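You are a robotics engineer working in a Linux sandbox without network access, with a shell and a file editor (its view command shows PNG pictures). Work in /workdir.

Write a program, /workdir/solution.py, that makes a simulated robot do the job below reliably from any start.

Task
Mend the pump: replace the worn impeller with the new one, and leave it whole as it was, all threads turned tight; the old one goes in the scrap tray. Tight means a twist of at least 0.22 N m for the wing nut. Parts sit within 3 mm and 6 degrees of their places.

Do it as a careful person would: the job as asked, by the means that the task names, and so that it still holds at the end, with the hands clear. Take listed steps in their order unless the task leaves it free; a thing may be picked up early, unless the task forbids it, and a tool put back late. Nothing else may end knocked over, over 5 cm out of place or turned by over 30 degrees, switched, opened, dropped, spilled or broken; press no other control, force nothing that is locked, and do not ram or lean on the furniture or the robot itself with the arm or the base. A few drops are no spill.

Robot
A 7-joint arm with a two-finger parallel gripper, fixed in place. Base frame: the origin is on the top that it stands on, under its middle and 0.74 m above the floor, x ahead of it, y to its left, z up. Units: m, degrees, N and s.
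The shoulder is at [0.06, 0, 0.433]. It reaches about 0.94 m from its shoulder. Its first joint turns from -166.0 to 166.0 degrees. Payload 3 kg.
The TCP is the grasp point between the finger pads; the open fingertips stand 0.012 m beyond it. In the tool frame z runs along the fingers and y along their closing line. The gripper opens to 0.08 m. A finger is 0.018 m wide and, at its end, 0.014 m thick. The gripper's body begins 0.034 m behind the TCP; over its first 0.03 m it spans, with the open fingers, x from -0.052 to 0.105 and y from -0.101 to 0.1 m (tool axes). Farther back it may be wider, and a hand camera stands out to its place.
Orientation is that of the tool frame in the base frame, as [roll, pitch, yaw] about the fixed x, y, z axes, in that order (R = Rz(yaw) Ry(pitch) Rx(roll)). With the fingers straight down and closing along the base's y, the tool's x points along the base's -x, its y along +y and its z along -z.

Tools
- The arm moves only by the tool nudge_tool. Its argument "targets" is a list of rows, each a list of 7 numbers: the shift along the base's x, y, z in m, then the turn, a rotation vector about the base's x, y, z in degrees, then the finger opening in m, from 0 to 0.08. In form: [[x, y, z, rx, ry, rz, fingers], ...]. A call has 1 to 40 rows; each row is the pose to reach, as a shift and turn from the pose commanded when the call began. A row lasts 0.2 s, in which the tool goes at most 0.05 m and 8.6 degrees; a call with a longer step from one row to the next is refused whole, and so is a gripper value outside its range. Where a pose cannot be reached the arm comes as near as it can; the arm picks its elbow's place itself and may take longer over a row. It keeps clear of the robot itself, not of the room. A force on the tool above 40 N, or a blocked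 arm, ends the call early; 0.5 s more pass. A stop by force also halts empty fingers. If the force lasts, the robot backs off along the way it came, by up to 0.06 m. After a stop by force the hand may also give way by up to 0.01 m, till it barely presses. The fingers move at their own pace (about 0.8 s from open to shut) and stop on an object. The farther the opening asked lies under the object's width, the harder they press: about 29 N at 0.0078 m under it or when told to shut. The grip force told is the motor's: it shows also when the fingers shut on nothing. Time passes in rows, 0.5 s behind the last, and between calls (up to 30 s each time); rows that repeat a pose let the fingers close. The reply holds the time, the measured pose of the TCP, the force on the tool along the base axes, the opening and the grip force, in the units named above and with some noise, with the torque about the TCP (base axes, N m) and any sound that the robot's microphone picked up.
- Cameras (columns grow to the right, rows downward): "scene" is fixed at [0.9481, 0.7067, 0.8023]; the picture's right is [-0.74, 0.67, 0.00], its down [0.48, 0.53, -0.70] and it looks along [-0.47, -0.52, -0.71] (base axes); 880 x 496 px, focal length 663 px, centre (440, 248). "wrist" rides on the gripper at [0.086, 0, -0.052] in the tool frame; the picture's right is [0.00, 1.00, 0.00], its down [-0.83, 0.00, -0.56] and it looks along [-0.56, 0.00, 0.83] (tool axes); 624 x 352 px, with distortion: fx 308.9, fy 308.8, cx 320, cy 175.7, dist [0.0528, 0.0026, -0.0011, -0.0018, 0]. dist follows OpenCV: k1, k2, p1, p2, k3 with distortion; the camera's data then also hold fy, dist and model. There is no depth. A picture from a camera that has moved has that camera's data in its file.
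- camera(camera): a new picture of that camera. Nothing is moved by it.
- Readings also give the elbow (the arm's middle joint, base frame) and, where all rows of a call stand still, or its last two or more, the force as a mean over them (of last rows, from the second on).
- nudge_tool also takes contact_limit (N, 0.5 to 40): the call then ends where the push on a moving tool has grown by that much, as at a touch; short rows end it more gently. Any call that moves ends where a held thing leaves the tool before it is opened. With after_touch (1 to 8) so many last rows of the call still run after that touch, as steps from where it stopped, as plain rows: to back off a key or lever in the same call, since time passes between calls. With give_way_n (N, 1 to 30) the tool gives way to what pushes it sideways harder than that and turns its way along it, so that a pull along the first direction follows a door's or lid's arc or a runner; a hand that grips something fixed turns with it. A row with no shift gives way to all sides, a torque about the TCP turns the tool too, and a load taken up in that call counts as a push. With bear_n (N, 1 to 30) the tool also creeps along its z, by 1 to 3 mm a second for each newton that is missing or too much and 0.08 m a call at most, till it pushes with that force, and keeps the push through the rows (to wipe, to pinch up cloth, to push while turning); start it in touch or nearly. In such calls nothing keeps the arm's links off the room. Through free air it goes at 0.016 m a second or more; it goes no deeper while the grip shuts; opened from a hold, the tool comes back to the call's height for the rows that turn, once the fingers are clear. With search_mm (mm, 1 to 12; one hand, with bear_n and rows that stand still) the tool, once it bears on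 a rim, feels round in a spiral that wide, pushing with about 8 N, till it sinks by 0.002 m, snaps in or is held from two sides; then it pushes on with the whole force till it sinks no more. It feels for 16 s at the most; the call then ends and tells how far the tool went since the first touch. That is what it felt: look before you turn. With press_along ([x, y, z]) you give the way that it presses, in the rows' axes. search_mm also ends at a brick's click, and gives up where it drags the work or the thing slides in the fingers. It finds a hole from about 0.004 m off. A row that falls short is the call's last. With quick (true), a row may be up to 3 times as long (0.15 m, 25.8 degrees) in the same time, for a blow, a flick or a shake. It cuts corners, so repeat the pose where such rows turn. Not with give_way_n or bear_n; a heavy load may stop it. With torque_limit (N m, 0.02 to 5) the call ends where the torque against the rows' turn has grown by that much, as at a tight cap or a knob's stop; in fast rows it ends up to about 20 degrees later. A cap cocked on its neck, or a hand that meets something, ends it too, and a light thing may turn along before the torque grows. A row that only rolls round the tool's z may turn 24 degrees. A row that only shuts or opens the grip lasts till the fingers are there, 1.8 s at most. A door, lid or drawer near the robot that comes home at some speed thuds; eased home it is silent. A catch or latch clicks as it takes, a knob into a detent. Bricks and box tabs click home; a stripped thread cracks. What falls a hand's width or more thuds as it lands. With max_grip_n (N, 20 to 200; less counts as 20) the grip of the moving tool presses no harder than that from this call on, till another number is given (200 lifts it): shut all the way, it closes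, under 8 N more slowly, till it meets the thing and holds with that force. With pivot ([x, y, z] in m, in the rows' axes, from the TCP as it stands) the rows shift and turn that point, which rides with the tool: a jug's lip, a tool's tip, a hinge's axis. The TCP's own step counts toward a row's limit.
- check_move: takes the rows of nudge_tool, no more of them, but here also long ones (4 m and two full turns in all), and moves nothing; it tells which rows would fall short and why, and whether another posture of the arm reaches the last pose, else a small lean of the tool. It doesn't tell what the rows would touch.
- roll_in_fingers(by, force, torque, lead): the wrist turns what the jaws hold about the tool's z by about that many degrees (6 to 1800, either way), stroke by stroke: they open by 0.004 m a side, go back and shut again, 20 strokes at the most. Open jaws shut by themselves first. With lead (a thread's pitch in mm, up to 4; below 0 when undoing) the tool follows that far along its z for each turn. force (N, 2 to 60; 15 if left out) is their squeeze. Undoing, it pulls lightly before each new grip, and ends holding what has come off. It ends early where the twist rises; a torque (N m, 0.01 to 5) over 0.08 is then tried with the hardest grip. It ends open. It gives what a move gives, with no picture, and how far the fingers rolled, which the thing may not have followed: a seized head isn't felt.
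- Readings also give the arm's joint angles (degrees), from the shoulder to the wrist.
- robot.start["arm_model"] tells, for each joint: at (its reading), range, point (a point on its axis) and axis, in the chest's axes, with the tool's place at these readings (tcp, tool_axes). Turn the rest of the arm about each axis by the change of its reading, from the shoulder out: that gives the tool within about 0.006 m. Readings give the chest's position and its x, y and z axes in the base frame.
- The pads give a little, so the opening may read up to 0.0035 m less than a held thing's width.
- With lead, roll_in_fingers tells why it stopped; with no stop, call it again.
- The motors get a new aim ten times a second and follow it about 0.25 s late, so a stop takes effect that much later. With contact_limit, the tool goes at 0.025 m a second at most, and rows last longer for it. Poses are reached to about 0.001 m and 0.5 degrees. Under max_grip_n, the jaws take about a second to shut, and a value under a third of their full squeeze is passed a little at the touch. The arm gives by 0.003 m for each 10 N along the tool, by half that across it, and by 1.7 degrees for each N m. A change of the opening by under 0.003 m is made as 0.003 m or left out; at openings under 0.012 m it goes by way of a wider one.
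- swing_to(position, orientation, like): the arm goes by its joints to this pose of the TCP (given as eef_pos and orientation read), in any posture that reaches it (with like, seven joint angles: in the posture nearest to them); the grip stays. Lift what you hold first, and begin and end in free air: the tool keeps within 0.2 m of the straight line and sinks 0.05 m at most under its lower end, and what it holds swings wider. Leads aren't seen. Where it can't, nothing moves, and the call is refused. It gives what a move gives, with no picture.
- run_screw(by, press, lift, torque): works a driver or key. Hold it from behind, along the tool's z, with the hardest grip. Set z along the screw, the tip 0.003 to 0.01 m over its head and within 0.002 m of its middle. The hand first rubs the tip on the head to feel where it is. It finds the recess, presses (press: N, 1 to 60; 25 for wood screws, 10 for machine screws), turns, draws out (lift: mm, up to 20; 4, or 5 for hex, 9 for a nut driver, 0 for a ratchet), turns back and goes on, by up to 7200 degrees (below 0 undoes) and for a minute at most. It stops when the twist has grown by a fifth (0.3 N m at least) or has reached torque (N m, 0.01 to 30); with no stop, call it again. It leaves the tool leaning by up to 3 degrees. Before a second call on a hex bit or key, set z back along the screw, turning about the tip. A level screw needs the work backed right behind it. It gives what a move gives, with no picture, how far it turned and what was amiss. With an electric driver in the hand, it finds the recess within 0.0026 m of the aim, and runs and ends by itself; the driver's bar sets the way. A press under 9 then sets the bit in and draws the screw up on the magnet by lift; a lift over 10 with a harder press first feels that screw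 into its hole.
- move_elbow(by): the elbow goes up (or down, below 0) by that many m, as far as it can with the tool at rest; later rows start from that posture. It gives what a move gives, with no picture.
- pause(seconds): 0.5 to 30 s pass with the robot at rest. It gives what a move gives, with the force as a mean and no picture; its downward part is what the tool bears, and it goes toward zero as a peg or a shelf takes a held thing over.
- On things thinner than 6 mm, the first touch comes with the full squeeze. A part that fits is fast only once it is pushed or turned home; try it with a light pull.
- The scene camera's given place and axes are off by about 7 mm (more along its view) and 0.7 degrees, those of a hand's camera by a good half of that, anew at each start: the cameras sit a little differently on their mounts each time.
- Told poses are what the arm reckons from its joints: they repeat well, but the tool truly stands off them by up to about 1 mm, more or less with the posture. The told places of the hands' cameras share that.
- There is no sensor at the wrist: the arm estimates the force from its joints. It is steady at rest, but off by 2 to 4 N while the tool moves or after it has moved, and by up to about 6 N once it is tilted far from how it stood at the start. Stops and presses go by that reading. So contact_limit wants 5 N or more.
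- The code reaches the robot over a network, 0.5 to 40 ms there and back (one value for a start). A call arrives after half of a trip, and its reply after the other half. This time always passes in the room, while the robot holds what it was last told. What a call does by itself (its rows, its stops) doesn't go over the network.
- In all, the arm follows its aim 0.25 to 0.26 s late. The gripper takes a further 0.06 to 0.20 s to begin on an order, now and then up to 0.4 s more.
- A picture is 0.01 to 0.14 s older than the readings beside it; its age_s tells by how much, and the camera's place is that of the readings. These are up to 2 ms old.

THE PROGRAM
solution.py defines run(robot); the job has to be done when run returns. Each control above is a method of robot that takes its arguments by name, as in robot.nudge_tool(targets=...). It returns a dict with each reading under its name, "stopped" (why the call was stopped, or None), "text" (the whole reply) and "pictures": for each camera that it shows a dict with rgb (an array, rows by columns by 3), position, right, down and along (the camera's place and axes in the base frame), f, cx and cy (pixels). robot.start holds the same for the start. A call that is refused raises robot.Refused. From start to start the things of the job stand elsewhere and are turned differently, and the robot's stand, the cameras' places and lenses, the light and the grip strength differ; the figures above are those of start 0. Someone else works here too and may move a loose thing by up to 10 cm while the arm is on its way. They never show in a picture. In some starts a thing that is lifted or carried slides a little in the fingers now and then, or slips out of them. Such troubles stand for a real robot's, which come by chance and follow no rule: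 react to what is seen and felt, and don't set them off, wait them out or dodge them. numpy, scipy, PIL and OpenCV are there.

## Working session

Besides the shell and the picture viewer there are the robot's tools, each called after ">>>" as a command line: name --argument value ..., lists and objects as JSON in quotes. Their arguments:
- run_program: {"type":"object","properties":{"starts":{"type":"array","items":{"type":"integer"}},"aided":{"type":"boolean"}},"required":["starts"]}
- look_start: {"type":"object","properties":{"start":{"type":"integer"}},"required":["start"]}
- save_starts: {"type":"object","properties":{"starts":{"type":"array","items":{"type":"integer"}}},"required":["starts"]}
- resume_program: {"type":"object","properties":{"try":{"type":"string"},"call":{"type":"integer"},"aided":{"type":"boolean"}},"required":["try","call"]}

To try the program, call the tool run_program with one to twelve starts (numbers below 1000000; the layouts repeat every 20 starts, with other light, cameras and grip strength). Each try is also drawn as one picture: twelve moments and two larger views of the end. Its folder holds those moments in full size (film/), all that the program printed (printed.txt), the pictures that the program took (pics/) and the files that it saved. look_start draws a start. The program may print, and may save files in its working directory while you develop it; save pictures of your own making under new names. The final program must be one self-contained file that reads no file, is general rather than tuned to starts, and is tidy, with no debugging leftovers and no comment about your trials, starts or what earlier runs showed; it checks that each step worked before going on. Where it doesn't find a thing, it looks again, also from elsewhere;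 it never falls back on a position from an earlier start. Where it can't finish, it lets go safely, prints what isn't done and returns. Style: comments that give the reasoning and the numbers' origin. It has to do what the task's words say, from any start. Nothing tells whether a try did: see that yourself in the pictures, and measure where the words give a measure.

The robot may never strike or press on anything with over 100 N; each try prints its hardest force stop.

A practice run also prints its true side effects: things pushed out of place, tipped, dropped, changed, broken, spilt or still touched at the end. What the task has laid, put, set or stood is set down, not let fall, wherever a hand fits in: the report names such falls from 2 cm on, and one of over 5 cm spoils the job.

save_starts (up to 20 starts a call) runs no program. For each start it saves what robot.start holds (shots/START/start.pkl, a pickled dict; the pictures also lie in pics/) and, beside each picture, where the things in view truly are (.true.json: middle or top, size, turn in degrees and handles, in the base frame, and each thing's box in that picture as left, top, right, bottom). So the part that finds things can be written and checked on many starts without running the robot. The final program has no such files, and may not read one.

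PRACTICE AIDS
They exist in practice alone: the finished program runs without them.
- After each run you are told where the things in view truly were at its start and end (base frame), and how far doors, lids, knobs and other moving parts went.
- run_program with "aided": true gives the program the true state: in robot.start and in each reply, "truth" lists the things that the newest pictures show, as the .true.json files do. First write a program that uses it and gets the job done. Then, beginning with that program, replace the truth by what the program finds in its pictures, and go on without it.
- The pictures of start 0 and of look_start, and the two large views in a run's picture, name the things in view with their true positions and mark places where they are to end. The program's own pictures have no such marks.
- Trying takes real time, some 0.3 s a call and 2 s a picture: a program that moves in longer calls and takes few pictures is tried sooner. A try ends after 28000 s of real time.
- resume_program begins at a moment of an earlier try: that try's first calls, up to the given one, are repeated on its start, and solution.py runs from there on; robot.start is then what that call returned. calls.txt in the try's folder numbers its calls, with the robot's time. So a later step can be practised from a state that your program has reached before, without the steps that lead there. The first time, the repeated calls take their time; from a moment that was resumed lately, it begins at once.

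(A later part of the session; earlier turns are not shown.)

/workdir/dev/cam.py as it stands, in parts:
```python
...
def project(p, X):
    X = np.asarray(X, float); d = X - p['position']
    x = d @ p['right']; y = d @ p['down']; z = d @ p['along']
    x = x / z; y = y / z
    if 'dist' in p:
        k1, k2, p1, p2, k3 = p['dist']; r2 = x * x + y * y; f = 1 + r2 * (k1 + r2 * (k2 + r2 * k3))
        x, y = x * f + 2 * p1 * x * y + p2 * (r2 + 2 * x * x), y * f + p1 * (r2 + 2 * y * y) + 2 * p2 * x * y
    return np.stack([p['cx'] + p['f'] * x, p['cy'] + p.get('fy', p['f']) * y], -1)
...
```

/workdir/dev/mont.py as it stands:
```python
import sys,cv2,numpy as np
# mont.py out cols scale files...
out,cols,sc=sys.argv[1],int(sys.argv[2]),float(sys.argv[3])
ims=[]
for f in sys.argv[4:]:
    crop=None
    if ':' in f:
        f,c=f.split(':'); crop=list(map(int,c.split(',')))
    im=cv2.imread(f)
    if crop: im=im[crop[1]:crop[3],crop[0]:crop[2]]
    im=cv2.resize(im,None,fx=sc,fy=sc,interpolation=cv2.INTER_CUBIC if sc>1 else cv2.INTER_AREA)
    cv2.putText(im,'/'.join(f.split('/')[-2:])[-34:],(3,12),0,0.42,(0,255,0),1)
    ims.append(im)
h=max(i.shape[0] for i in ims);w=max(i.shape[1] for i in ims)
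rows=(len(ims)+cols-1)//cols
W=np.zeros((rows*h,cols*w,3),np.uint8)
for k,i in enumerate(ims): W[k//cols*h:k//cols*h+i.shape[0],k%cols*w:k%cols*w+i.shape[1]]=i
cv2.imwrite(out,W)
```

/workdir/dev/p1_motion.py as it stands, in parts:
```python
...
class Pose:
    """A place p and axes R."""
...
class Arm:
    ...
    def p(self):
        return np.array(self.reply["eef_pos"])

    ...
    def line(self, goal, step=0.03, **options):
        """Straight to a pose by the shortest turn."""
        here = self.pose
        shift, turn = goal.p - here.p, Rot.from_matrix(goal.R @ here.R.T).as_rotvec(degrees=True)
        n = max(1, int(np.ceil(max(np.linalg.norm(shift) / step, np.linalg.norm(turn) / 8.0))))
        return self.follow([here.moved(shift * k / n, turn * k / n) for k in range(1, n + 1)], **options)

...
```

>>> run_program --starts '[0,5,6,11,12,15,18,19]' --aided true

```text
start 0: the program ran to its end; ended at 89 s after 75 calls; force stops 0; side effects: none; picture: runs/010_start0/film.png
truly, at the start (base frame, m): new impeller middle [0.493, 0.064, 0.01], turned -174.0 degrees; impeller cup middle [0.48, 0.17, 0.076], turned 180.0 degrees; clamp yoke middle [0.48, 0.156, 0.105], turned 180.0 degrees; wing nut middle [0.48, 0.114, 0.109], turned 180.0 degrees; wing nut middle [0.529, 0.198, 0.109], turned 180.0 degrees; wing nut middle [0.432, 0.198, 0.109], turned 180.0 degrees; pump scrap top [0.81, 0.15, 0.004], turned 180.0 degrees
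truly, at the end (base frame, m): new impeller middle [0.661, 0.25, 0.01], turned -168.0 degrees; impeller cup middle [0.48, 0.17, 0.076], turned 180.0 degrees; clamp yoke middle [0.48, 0.156, 0.105], turned 180.0 degrees; wing nut middle [0.529, 0.198, 0.109], turned 180.0 degrees; pump scrap top [0.81, 0.15, 0.004], turned 180.0 degrees; scrap tray middle [0.81, 0.15, 0.015], turned 180.0 degrees; pump leaflet middle [0.409, -0.127, 0.133], turned -167.0 degrees
over [519.0, 186.4, 329.9] yaw 22.1 F [1.0, -0.8, -0.2] w 79.9 j5,6 [5.1, 88.7] 
cal [472.4, 175.5, 189.1] yaw -37.9 F [0.9, -0.8, -1.9] w 79.9 j5,6 [15.6, 21.5] 
cal [511.3, 189.5, 182.3] yaw 31.7 F [2.4, -1.0, -0.6] w 79.9 j5,6 [3.5, 65.5] 
cal [478.1, 161.3, 189.8] yaw 82.0 F [0.7, -0.7, -1.1] w 79.9 j5,6 [3.0, 21.2] 
cal [489.3, 168.5, 189.1] yaw 171.9 F [1.6, -1.1, -0.3] w 79.9 j5,6 [-4.8, 22.2] 
grip lean 25 cl -0.007 [493.0, 64.4, 32.7] yaw -23.8 F [1.8, -2.1, 0.0] w 44.6 j5,6 [39.7, 42.1] 
    held0 [-10.0, -0.0, 20.0] yaw 0 tilt 0 0.0446 
    carried0 [-10.0, 0.0, 20.0] yaw 0 tilt 0 0.0446 
    there0 [-9.0, -0.0, 20.0] yaw 0 tilt 1 0.0446 
set [661.7, 251.6, 27.5] yaw 21.8 F [-11.6, -5.2, 29.6] w 44.6 j5,6 [13.6, 72.2] 
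grip lean 0 cl 0.029 [659.9, 251.7, 16.9] yaw 82.0 F [1.6, -1.7, 0.6] w 44.9 j5,6 [3.9, 27.5] 
    held1 [1.0, -0.0, 7.0] yaw 0 tilt 0 0.0449 
    carried1 [1.0, 0.0, 7.0] yaw 0 tilt 0 0.0449 
    there1 [1.0, -0.0, 7.0] yaw 0 tilt 0 0.0449 
set [660.1, 109.6, 16.9] yaw 32.0 F [-1.4, -0.7, 3.0] w 44.9 j5,6 [17.1, 22.5] 
grip lean 0 cl 0.016 [658.7, 109.3, 16.5] yaw 32.1 F [0.6, -1.6, -0.6] w 44.9 j5,6 [16.6, 22.3] 
    held2 [-1.0, 0.0, 7.0] yaw 0 tilt 0 0.0449 
    carried2 [-1.0, -0.0, 6.0] yaw 0 tilt 0 0.0449 
    there2 [0.0, 1.0, 6.0] yaw 0 tilt 0 0.0449 
set [660.6, 250.2, 16.4] yaw 42.2 F [-2.2, -1.8, 6.2] w 44.9 j5,6 [11.0, 28.1]

start 5: the program ran to its end; ended at 92 s after 81 calls; force stops 0; side effects: none; picture: runs/010_start5/film.png
truly, at the start (base frame, m): new impeller middle [0.277, 0.025, 0.01], turned 138.0 degrees; impeller cup middle [0.48, 0.07, 0.076], turned 180.0 degrees; clamp yoke middle [0.48, 0.056, 0.105], turned 180.0 degrees; wing nut middle [0.48, 0.014, 0.109], turned 180.0 degrees; wing nut middle [0.529, 0.098, 0.109], turned 180.0 degrees; wing nut middle [0.432, 0.098, 0.109], turned 180.0 degrees; pump scrap top [0.81, 0.05, 0.004], turned 180.0 degrees
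truly, at the end (base frame, m): new impeller middle [0.662, 0.15, 0.01], turned 119.0 degrees; impeller cup middle [0.48, 0.07, 0.076], turned 180.0 degrees; clamp yoke middle [0.48, 0.056, 0.105], turned 180.0 degrees; wing nut middle [0.48, 0.014, 0.109], turned 180.0 degrees; wing nut middle [0.529, 0.098, 0.109], turned 180.0 degrees; wing nut middle [0.432, 0.098, 0.109], turned 180.0 degrees; pump scrap top [0.81, 0.05, 0.004], turned 180.0 degrees; scrap tray middle [0.81, 0.05, 0.015], turned 180.0 degrees; pump leaflet middle [0.587, -0.254, 0.133], turned -173.0 degrees
over [521.9, 78.0, 329.7] yaw 9.4 F [0.1, -0.6, -1.2] w 80.0 j5,6 [2.2, 86.2] 
cal [473.9, 77.1, 189.2] yaw -50.6 F [0.8, 0.4, 1.1] w 80.0 j5,6 [7.3, 19.1] 
cal [514.8, 81.5, 181.8] yaw 19.3 F [-0.9, 0.4, -0.7] w 80.0 j5,6 [-0.9, 62.7] 
cal [476.0, 60.9, 188.7] yaw 69.5 F [-1.2, 0.7, -0.8] w 80.0 j5,6 [-0.7, 19.1] 
cal [488.3, 67.6, 189.3] yaw 159.4 F [0.9, -0.2, 0.9] w 80.0 j5,6 [-8.0, 19.7] 
grip lean 25 cl 0.022 [276.9, 24.4, 16.8] yaw 47.7 F [1.8, -0.8, -0.8] w 44.9 j5,6 [-47.6, 6.6] 
    held0 [-3.0, 0.0, 6.0] yaw 0 tilt 0 0.0449 
    carried0 [-3.0, -0.0, 6.0] yaw 0 tilt 0 0.0449 
    there0 [-3.0, 0.0, 6.0] yaw 0 tilt 0 0.0449 
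set [660.4, 150.1, 16.4] yaw 9.4 F [-1.8, -1.7, 5.3] w 44.9 j5,6 [2.3, 63.7] 
grip lean 0 cl 0.035 [661.2, 150.1, 17.0] yaw 68.9 F [0.6, 1.4, -0.3] w 44.9 j5,6 [-14.2, 23.4] 
    held1 [0.0, 0.0, 7.0] yaw 0 tilt 0 0.0449 
    carried1 [-0.0, -0.0, 7.0] yaw 1 tilt 0 0.0449 
    there1 [0.0, -0.0, 7.0] yaw 0 tilt 0 0.0449 
set [660.5, 9.9, 17.1] yaw 19.7 F [-2.7, 0.8, 5.3] w 44.9 j5,6 [-0.3, 20.2] 
MOVED 2 [0.661, 0.01, 0.01] [0.659, 0.073, 0.01] 47.0 69.0
grip lean 0 cl 0.030 [659.9, 73.4, 17.2] yaw -43.0 F [0.9, 0.9, 0.3] w 44.9 j5,6 [14.4, 21.2] 
    held2 [-0.0, -0.0, 7.0] yaw -1 tilt 0 0.0449 
    carried2 [0.0, 0.0, 9.0] yaw 0 tilt 0 0.0449 
    there2 [0.0, -0.0, 9.0] yaw 0 tilt 0 0.0449 
set [661.3, 149.9, 19.8] yaw 29.4 F [-4.2, -0.5, 11.1] w 44.9 j5,6 [-4.4, 23.1]

start 6: the program ran to its end; ended at 87 s after 75 calls; force stops 0; side effects: none; picture: runs/010_start6/film.png
truly, at the start (base frame, m): new impeller middle [0.34, 0.243, 0.01], turned 87.0 degrees; impeller cup middle [0.29, 0.389, 0.076], turned -135.0 degrees; clamp yoke middle [0.3, 0.379, 0.105], turned -135.0 degrees; wing nut middle [0.33, 0.349, 0.109], turned -135.0 degrees; wing nut middle [0.304, 0.443, 0.109], turned -135.0 degrees; wing nut middle [0.236, 0.374, 0.109], turned -135.0 degrees; pump scrap top [0.537, 0.608, 0.004], turned -135.0 degrees
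truly, at the end (base frame, m): new impeller middle [0.362, 0.573, 0.01], turned 50.0 degrees; clamp yoke middle [0.3, 0.379, 0.105], turned -135.0 degrees; wing nut middle [0.304, 0.443, 0.109], turned -135.0 degrees; pump scrap top [0.537, 0.608, 0.004], turned -135.0 degrees; scrap tray middle [0.537, 0.608, 0.015], turned -135.0 degrees; pump leaflet middle [0.534, 0.176, 0.133], turned -125.0 degrees
over [310.5, 424.8, 329.2] yaw 59.2 F [-2.5, 2.5, 1.3] w 80.1 j5,6 [-0.4, 88.1] 
cal [281.1, 388.7, 189.9] yaw -0.4 F [-1.5, 1.6, -0.7] w 80.1 j5,6 [2.4, 21.3] 
cal [302.9, 422.9, 181.3] yaw 69.3 F [-0.4, 0.2, -0.2] w 80.1 j5,6 [-6.4, 65.1] 
cal [294.0, 381.3, 189.1] yaw 119.4 F [0.2, 0.7, -2.5] w 80.1 j5,6 [-8.1, 21.3] 
cal [297.6, 394.1, 189.0] yaw -150.7 F [0.2, -1.3, -0.5] w 80.1 j5,6 [-17.8, 23.1] 
grip lean 25 cl -0.010 [339.1, 243.3, 16.9] yaw 117.0 F [-0.6, 0.0, 0.9] w 45.0 j5,6 [-57.5, 17.7] 
    held0 [-2.0, -1.0, 7.0] yaw 0 tilt 0 0.045 
    carried0 [-2.0, 0.0, 6.0] yaw 0 tilt 0 0.045 
    there0 [-2.0, -1.0, 6.0] yaw 1 tilt 0 0.045 
set [361.1, 573.6, 17.1] yaw 59.6 F [-0.3, -2.2, 7.5] w 45.0 j5,6 [-2.7, 69.9] 
grip lean 0 cl 0.012 [360.9, 572.8, 17.1] yaw 60.1 F [-0.4, 1.5, -1.0] w 45.0 j5,6 [-6.3, 27.5] 
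    held1 [-0.0, -0.0, 7.0] yaw 0 tilt 0 0.045 
    carried1 [-0.0, -0.0, 6.0] yaw -1 tilt 1 0.045 
    there1 [-0.0, -0.0, 10.0] yaw 0 tilt 0 0.045 
set [460.0, 474.3, 18.8] yaw 69.4 F [-2.3, -3.1, 10.0] w 45.0 j5,6 [-6.4, 23.5] 
grip lean 0 cl 0.030 [459.6, 474.8, 17.0] yaw 69.0 F [1.0, 1.8, 0.1] w 45.0 j5,6 [-7.8, 23.5] 
    held2 [-0.0, -0.0, 7.0] yaw 0 tilt 0 0.045 
    carried2 [-0.0, 0.0, 6.0] yaw 0 tilt 0 0.045 
    there2 [0.0, 0.0, 9.0] yaw 0 tilt 0 0.045 
set [361.4, 573.3, 19.3] yaw 79.5 F [-2.9, -4.5, 10.5] w 45.0 j5,6 [-10.4, 27.2]

start 11: the program ran to its end; ended at 99 s after 87 calls; force stops 0; side effects: none; picture: runs/010_start11/film.png
truly, at the start (base frame, m): new impeller middle [0.194, 0.269, 0.01], turned -36.0 degrees; impeller cup middle [0.48, 0.17, 0.076], turned 180.0 degrees; clamp yoke middle [0.48, 0.156, 0.105], turned 180.0 degrees; wing nut middle [0.48, 0.114, 0.109], turned 180.0 degrees; wing nut middle [0.529, 0.198, 0.109], turned 180.0 degrees; wing nut middle [0.432, 0.198, 0.109], turned 180.0 degrees; pump scrap top [0.81, 0.15, 0.004], turned 180.0 degrees
truly, at the end (base frame, m): new impeller middle [0.66, 0.249, 0.01], turned 73.0 degrees; pump scrap top [0.81, 0.15, 0.004], turned 180.0 degrees; scrap tray middle [0.81, 0.15, 0.015], turned 180.0 degrees; pump leaflet middle [0.538, -0.073, 0.133], turned 177.0 degrees
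over [518.5, 185.9, 328.7] yaw 21.9 F [1.4, 1.0, 2.3] w 80.0 j5,6 [2.1, 88.5] 
cal [472.5, 175.7, 188.5] yaw -38.0 F [0.4, -1.2, 1.2] w 80.0 j5,6 [8.3, 20.7] 
cal [510.8, 189.2, 182.2] yaw 32.0 F [1.6, 0.2, 1.4] w 80.0 j5,6 [-2.2, 65.4] 
cal [478.7, 161.7, 188.4] yaw 82.0 F [0.8, -0.7, 0.8] w 80.0 j5,6 [-2.2, 21.2] 
cal [489.7, 168.8, 188.3] yaw 171.9 F [-0.4, -0.8, 1.9] w 80.0 j5,6 [-11.9, 22.6] 
MOVED 0 [0.194, 0.269, 0.01] [0.135, 0.281, 0.01] -28.0 23.9
MOVED 0 [0.135, 0.281, 0.01] [0.126, 0.283, 0.01] -27.0 27.3
grip lean -15 cl 0.015 [125.5, 282.5, 17.6] yaw -116.7 F [0.5, -0.8, 2.6] w 44.9 j5,6 [-53.2, 8.6] 
    held0 [3.0, 0.0, 7.0] yaw 0 tilt 0 0.0449 
    carried0 [2.0, -0.0, 7.0] yaw 0 tilt 0 0.0449 
    there0 [2.0, -0.0, 7.0] yaw -1 tilt 0 0.0449 
set [660.4, 249.9, 17.3] yaw 22.1 F [-3.8, -1.6, 7.1] w 44.9 j5,6 [29.8, 5.3] 
grip lean 0 cl 0.028 [660.1, 249.5, 17.3] yaw 82.0 F [-0.3, -0.5, 1.1] w 44.9 j5,6 [6.0, 27.1] 
    held1 [1.0, 0.0, 7.0] yaw 0 tilt 0 0.0449 
    carried1 [-1.0, 0.0, 8.0] yaw -1 tilt 0 0.0449 
    there1 [-1.0, -0.0, 7.0] yaw -1 tilt 0 0.0449 
set [660.7, 110.4, 17.5] yaw 31.9 F [-1.9, -0.9, 8.6] w 44.9 j5,6 [20.4, 23.2] 
grip lean 0 cl 0.019 [661.8, 110.3, 16.9] yaw 30.9 F [1.2, 0.3, 2.0] w 44.9 j5,6 [20.4, 23.0] 
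    held2 [0.0, -0.0, 7.0] yaw 0 tilt 0 0.0449 
    carried2 [0.0, -1.0, 7.0] yaw 1 tilt 1 0.0449 
    there2 [1.0, -0.0, 6.0] yaw 1 tilt 0 0.0449 
set [660.7, 249.8, 16.7] yaw 42.1 F [-1.9, -1.9, 6.6] w 44.9 j5,6 [15.7, 28.4]

start 12: the program ran to its end; ended at 34 s after 30 calls; force stops 0; side effects: none; picture: runs/010_start12/film.png
truly, at the start (base frame, m): new impeller middle [0.265, -0.348, 0.01], turned -117.0 degrees; impeller cup middle [0.389, -0.29, 0.076], turned 135.0 degrees; clamp yoke middle [0.379, -0.3, 0.105], turned 135.0 degrees; wing nut middle [0.349, -0.33, 0.109], turned 135.0 degrees; wing nut middle [0.443, -0.304, 0.109], turned 135.0 degrees; wing nut middle [0.374, -0.236, 0.109], turned 135.0 degrees; pump scrap top [0.608, -0.537, 0.004], turned 135.0 degrees; wire spool middle [-0.042, -0.633, 0.323], turned -170.0 degrees; penetrating oil can middle [0.092, -0.785, 0.381], turned -45.0 degrees; pump leaflet middle [0.264, -0.568, 0.133], turned 131.0 degrees
truly, at the end (base frame, m): new impeller middle [0.265, -0.348, 0.01], turned -117.0 degrees; impeller cup middle [0.389, -0.29, 0.076], turned 135.0 degrees; clamp yoke middle [0.379, -0.3, 0.105], turned 135.0 degrees; wing nut middle [0.349, -0.33, 0.109], turned 121.0 degrees; wing nut middle [0.443, -0.304, 0.109], turned 135.0 degrees; wing nut middle [0.374, -0.236, 0.109], turned 135.0 degrees; pump scrap top [0.608, -0.537, 0.004], turned 135.0 degrees; pump leaflet middle [0.264, -0.568, 0.133], turned 131.0 degrees; scrap tray middle [0.608, -0.537, 0.015], turned 135.0 degrees
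over [420.7, -319.1, 328.7] yaw -41.6 F [0.9, -0.4, 1.0] w 80.0 j5,6 [-3.6, 87.7] 
cal [390.8, -280.7, 189.4] yaw -101.4 F [0.0, 0.2, 1.3] w 80.0 j5,6 [-4.2, 19.6] 
cal [420.4, -308.7, 182.2] yaw -31.3 F [1.0, -0.5, -0.5] w 80.0 j5,6 [-13.1, 64.8] 
cal [380.2, -292.8, 189.1] yaw 18.6 F [-0.4, 0.3, 0.6] w 80.0 j5,6 [-16.2, 21.0] 
cal [390.9, -298.6, 189.1] yaw 108.5 F [0.3, -0.6, 1.4] w 80.0 j5,6 [-28.8, 23.9] 
grip lean 25 cl -0.011 [266.0, -347.7, 38.1] yaw 32.9 F [-1.5, -0.1, 0.2] w 0.0 j5,6 [-79.2, 27.5] 
    held0 [-11.0, 0.0, 26.0] yaw 0 tilt 0 0.0 
    carried0 [-19.0, -126.0, 168.0] yaw 14 tilt 0 0.0 
LOST {'name': 'new impeller', 'centre': [0.265, -0.348, 0.01], 'size': [0.046, 0.042, 0.02], 'yaw': -117.0, 'tilt': 0, 'foot_top_z': [0.0, 0.02]}

start 15: the program crashed; ended at 37 s after 29 calls; force stops 0; side effects: impeller new is still touched; picture: runs/010_start15/film.png
truly, at the start (base frame, m): new impeller middle [0.064, -0.23, 0.01], turned 173.0 degrees; impeller cup middle [0.07, -0.48, 0.076], turned 90.0 degrees; clamp yoke middle [0.056, -0.48, 0.105], turned 90.0 degrees; wing nut middle [0.014, -0.48, 0.109], turned 90.0 degrees; wing nut middle [0.098, -0.528, 0.109], turned 90.0 degrees; wing nut middle [0.098, -0.431, 0.109], turned 90.0 degrees; pump scrap top [0.05, -0.81, 0.004], turned 90.0 degrees; pump leaflet middle [-0.174, -0.433, 0.133], turned 94.0 degrees
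truly, at the end (base frame, m): new impeller middle [0.149, -0.659, 0.096], turned -178.0 degrees; impeller cup middle [0.07, -0.48, 0.076], turned 90.0 degrees; clamp yoke middle [0.056, -0.48, 0.105], turned 90.0 degrees; wing nut middle [0.098, -0.528, 0.109], turned 90.0 degrees; wing nut middle [0.098, -0.431, 0.109], turned 90.0 degrees; scrap tray middle [0.05, -0.81, 0.015], turned 90.0 degrees; pump leaflet middle [-0.174, -0.433, 0.133], turned 94.0 degrees
over [69.9, -522.8, 329.7] yaw -88.9 F [-0.3, 0.5, -1.1] w 79.9 j5,6 [1.3, 91.1] 
cal [78.0, -475.3, 189.5] yaw -148.5 F [0.2, 1.9, 0.2] w 79.9 j5,6 [7.5, 23.3] 
cal [77.0, -515.4, 181.3] yaw -79.2 F [1.0, 1.1, -0.6] w 79.9 j5,6 [-3.6, 68.0] 
cal [62.0, -475.6, 188.7] yaw -28.7 F [0.0, -0.5, -0.4] w 79.9 j5,6 [-4.4, 23.3] 
cal [65.1, -488.1, 189.6] yaw 61.2 F [-0.3, 1.3, 0.5] w 79.9 j5,6 [-16.4, 25.4] 
grip lean 35 cl 0.016 [64.2, -230.0, 16.9] yaw -96.6 F [0.2, 1.0, -0.3] w 44.8 j5,6 [5.4, 25.4] 
    held0 [-4.0, -0.0, 6.0] yaw 0 tilt 0 0.0448 
    carried0 [-4.0, -1.0, 5.0] yaw 0 tilt 0 0.0448 
Traceback (most recent call last):
  File "solution.py", line 354, in run
    a.travel(hand(at_height(spots[k % 2], 0.035), b + 10 * k, lean)); rel(f'there{k}')
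    ~~~~~~~~^^^^^^^^^^^^^^^^^^^^^^^^^^^^^^^^^^^^^^^^^^^^^^^^^^^^^^^^
  File "solution.py", line 233, in travel
    raise Trouble("the arm did not get down to its place")
<run_path>.Trouble: the arm did not get down to its place

start 18: the program ran to its end; ended at 97 s after 80 calls; force stops 0; side effects: none; picture: runs/010_start18/film.png
truly, at the start (base frame, m): new impeller middle [0.235, 0.107, 0.01], turned 137.0 degrees; impeller cup middle [0.43, 0.17, 0.076], turned 180.0 degrees; clamp yoke middle [0.43, 0.156, 0.105], turned 180.0 degrees; wing nut middle [0.43, 0.114, 0.109], turned 180.0 degrees; wing nut middle [0.479, 0.198, 0.109], turned 180.0 degrees; wing nut middle [0.382, 0.198, 0.109], turned 180.0 degrees; pump scrap top [0.76, 0.15, 0.004], turned 180.0 degrees
truly, at the end (base frame, m): new impeller middle [0.609, 0.249, 0.01], turned -105.0 degrees; impeller cup middle [0.43, 0.17, 0.076], turned 180.0 degrees; clamp yoke middle [0.43, 0.156, 0.105], turned 180.0 degrees; wing nut middle [0.43, 0.114, 0.109], turned 180.0 degrees; pump scrap top [0.76, 0.15, 0.004], turned 180.0 degrees; scrap tray middle [0.76, 0.15, 0.015], turned 180.0 degrees; pump leaflet middle [0.558, -0.14, 0.133], turned 161.0 degrees
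over [468.1, 188.1, 329.4] yaw 24.9 F [-0.1, 0.6, -0.8] w 80.1 j5,6 [0.4, 85.5] 
cal [422.8, 175.6, 189.2] yaw -35.2 F [-0.9, -0.5, 0.1] w 80.1 j5,6 [2.3, 18.1] 
cal [460.5, 190.5, 182.4] yaw 34.4 F [-0.9, 0.0, -0.6] w 80.1 j5,6 [-5.3, 61.3] 
cal [429.3, 160.9, 189.8] yaw 84.8 F [1.1, 0.8, -0.6] w 80.1 j5,6 [-3.6, 17.5] 
cal [439.2, 169.3, 189.1] yaw 174.4 F [1.6, -1.1, -0.1] w 80.1 j5,6 [-9.8, 18.5] 
grip lean 35 cl 0.015 [235.2, 107.5, 17.5] yaw -13.1 F [-0.7, 2.0, 0.2] w 45.0 j5,6 [43.5, 20.5] 
    held0 [-4.0, -1.0, 6.0] yaw 0 tilt 0 0.045 
    carried0 [-4.0, -1.0, 6.0] yaw 0 tilt 0 0.045 
    there0 [-4.0, -0.0, 6.0] yaw 0 tilt 0 0.045 
set [610.1, 250.9, 17.7] yaw 24.5 F [-6.8, -1.2, 12.1] w 45.0 j5,6 [-2.3, 79.0] 
grip lean 0 cl 0.026 [609.7, 250.7, 17.6] yaw 85.2 F [-1.5, -0.2, -0.9] w 45.0 j5,6 [-20.3, 22.0] 
    held1 [-0.0, 1.0, 8.0] yaw 0 tilt 0 0.045 
    carried1 [0.0, -1.0, 7.0] yaw -1 tilt 0 0.045 
    there1 [1.0, 0.0, 7.0] yaw -1 tilt 0 0.045 
set [610.9, 109.1, 17.2] yaw 34.7 F [-4.6, -1.5, 8.8] w 45.0 j5,6 [-7.9, 15.3] 
MOVED 2 [0.611, 0.109, 0.01] [0.626, 0.036, 0.01] 138.0 71.3
grip lean 0 cl 0.017 [625.8, 35.9, 16.7] yaw -72.0 F [-0.7, 0.8, -0.3] w 45.0 j5,6 [21.1, 16.9] 
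    held2 [0.0, -1.0, 7.0] yaw 0 tilt 0 0.045 
    carried2 [1.0, -0.0, 7.0] yaw 0 tilt 0 0.045 
    there2 [1.0, 0.0, 6.0] yaw 0 tilt 0 0.045 
set [609.8, 249.8, 16.9] yaw 44.6 F [-2.5, -0.5, 5.4] w 45.0 j5,6 [-10.2, 21.0]

start 19: the program ran to its end; ended at 87 s after 75 calls; force stops 0; side effects: none; picture: runs/010_start19/film.png
truly, at the start (base frame, m): new impeller middle [0.237, 0.187, 0.01], turned -95.0 degrees; impeller cup middle [0.43, 0.07, 0.076], turned 180.0 degrees; clamp yoke middle [0.43, 0.056, 0.105], turned 180.0 degrees; wing nut middle [0.43, 0.014, 0.109], turned 180.0 degrees; wing nut middle [0.479, 0.098, 0.109], turned 180.0 degrees; wing nut middle [0.382, 0.098, 0.109], turned 180.0 degrees; pump scrap top [0.76, 0.05, 0.004], turned 180.0 degrees; pump leaflet middle [0.401, -0.21, 0.133], turned -171.0 degrees; wire spool middle [0.368, -0.477, 0.323], turned -125.0 degrees; wire spool middle [0.29, -0.477, 0.323], turned 139.0 degrees; wire spool middle [0.209, -0.477, 0.323], turned 117.0 degrees
truly, at the end (base frame, m): new impeller middle [0.61, 0.15, 0.01], turned -179.0 degrees; impeller cup middle [0.43, 0.07, 0.076], turned 180.0 degrees; clamp yoke middle [0.43, 0.056, 0.105], turned 180.0 degrees; wing nut middle [0.43, 0.014, 0.109], turned 180.0 degrees; wing nut middle [0.479, 0.098, 0.109], turned 180.0 degrees; wing nut middle [0.382, 0.098, 0.109], turned 180.0 degrees; pump scrap top [0.76, 0.05, 0.004], turned 180.0 degrees; scrap tray middle [0.76, 0.05, 0.015], turned 180.0 degrees; pump leaflet middle [0.401, -0.21, 0.133], turned -171.0 degrees
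over [471.2, 78.8, 329.2] yaw 10.8 F [1.7, -2.3, -1.0] w 80.0 j5,6 [1.7, 83.3] 
cal [424.4, 76.4, 188.3] yaw -49.1 F [0.5, -0.4, -1.3] w 80.0 j5,6 [4.5, 15.5] 
cal [464.7, 83.0, 182.0] yaw 20.4 F [1.1, -3.2, -1.2] w 80.0 j5,6 [0.8, 58.0] 
cal [426.6, 61.2, 188.8] yaw 70.6 F [1.3, 0.2, -0.1] w 80.0 j5,6 [1.8, 15.6] 
cal [438.4, 66.6, 189.9] yaw 160.7 F [1.2, 0.4, -0.7] w 80.0 j5,6 [0.3, 16.3] 
grip lean 25 cl 0.014 [237.2, 187.3, 16.9] yaw 55.1 F [1.1, -1.6, 0.0] w 44.9 j5,6 [-13.3, 14.4] 
    held0 [-1.0, 0.0, 7.0] yaw 0 tilt 0 0.0449 
    carried0 [-2.0, -1.0, 7.0] yaw 0 tilt 0 0.0449 
    there0 [-2.0, -0.0, 7.0] yaw 1 tilt 0 0.0449 
set [609.9, 150.2, 17.5] yaw 10.3 F [-2.9, -2.3, 8.2] w 44.9 j5,6 [10.4, 56.2] 
grip lean 0 cl 0.034 [608.9, 150.4, 17.2] yaw 69.7 F [1.5, -1.4, -0.4] w 44.9 j5,6 [-2.7, 16.4] 
    held1 [1.0, 1.0, 7.0] yaw 0 tilt 0 0.0449 
    carried1 [0.0, 0.0, 8.0] yaw 0 tilt 0 0.0449 
    there1 [2.0, -0.0, 8.0] yaw 0 tilt 0 0.0449 
set [609.8, 9.7, 17.4] yaw 20.8 F [-2.0, -1.3, 6.4] w 44.9 j5,6 [11.1, 13.8] 
grip lean 0 cl 0.033 [608.9, 10.2, 17.3] yaw 21.1 F [1.4, -1.2, -0.0] w 44.9 j5,6 [9.5, 13.8] 
    held2 [1.0, 0.0, 7.0] yaw 1 tilt 0 0.0449 
    carried2 [0.0, 0.0, 7.0] yaw 0 tilt 0 0.0449 
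    there2 [0.0, 0.0, 7.0] yaw 0 tilt 0 0.0449 
set [610.0, 149.9, 17.6] yaw 30.7 F [-1.3, -1.2, 5.8] w 44.9 j5,6 [6.0, 16.4]
```

```bash
cd /workdir; cat > /tmp/h.py <<'EOF'
import sys; sys.path.insert(0,'dev')
exec(open('dev/p1_motion.py').read()); from cam import *
import itertools
B=[((-0.030, 0.030), (-0.101, 0.101), (-0.105, -0.034)),((-0.052, -0.030), (-0.02, 0.02), (-0.085, -0.034)),((0.068, 0.105), (-0.018, 0.018), (-0.075, -0.034))]
ims=[]
for i in [5,6,3,0,12,7]:
    s=pickle.load(open(f'shots/{i}/start.pkl','rb')); p=s['pictures']['scene']
    T=Pose(s['eef_pos'],Rot.from_euler('xyz',s['orientation'],degrees=True).as_matrix())
    c=project(p,T([0,0,-0.06])); r=0.15*p['f']/((T.p-p['position'])@p['along']); k=300/r
    M=np.array([[k,0,300-k*c[0]],[0,k,240-k*c[1]]]); im=cv2.warpAffine(p['rgb'],M,(600,480),flags=cv2.INTER_CUBIC)
    for b in B:
        V=np.array(list(itertools.product(*b))); uv=project(p,T(V))*k+M[:,2]
        for a_,b_ in itertools.combinations(range(8),2):
            if bin(a_^b_).count('1')==1: cv2.line(im,tuple(uv[a_].astype(int)),tuple(uv[b_].astype(int)),(0,255,0),1)
    for y in (-0.04,0.04): cv2.circle(im,tuple((project(p,T([0,y,0]))*k+M[:,2]).astype(int)),3,(255,0,0),-1)
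    ims.append(im)
cv2.imwrite('pics/a.png',np.vstack([np.hstack(ims[:3]),np.hstack(ims[3:])])[...,::-1])
EOF
python3 /tmp/h.py; python3 dev/mont.py pics/b.png 2 0.9 $(ls runs/010_start15/film/* | tail -1) $(ls runs/010_start12/film/* | sed -n 9p); tail -3 runs/010_start15/calls.txt
```

```text
27 34.4 s camera
28 36.2 s nudge_tool
29 37.4 s nudge_tool
```

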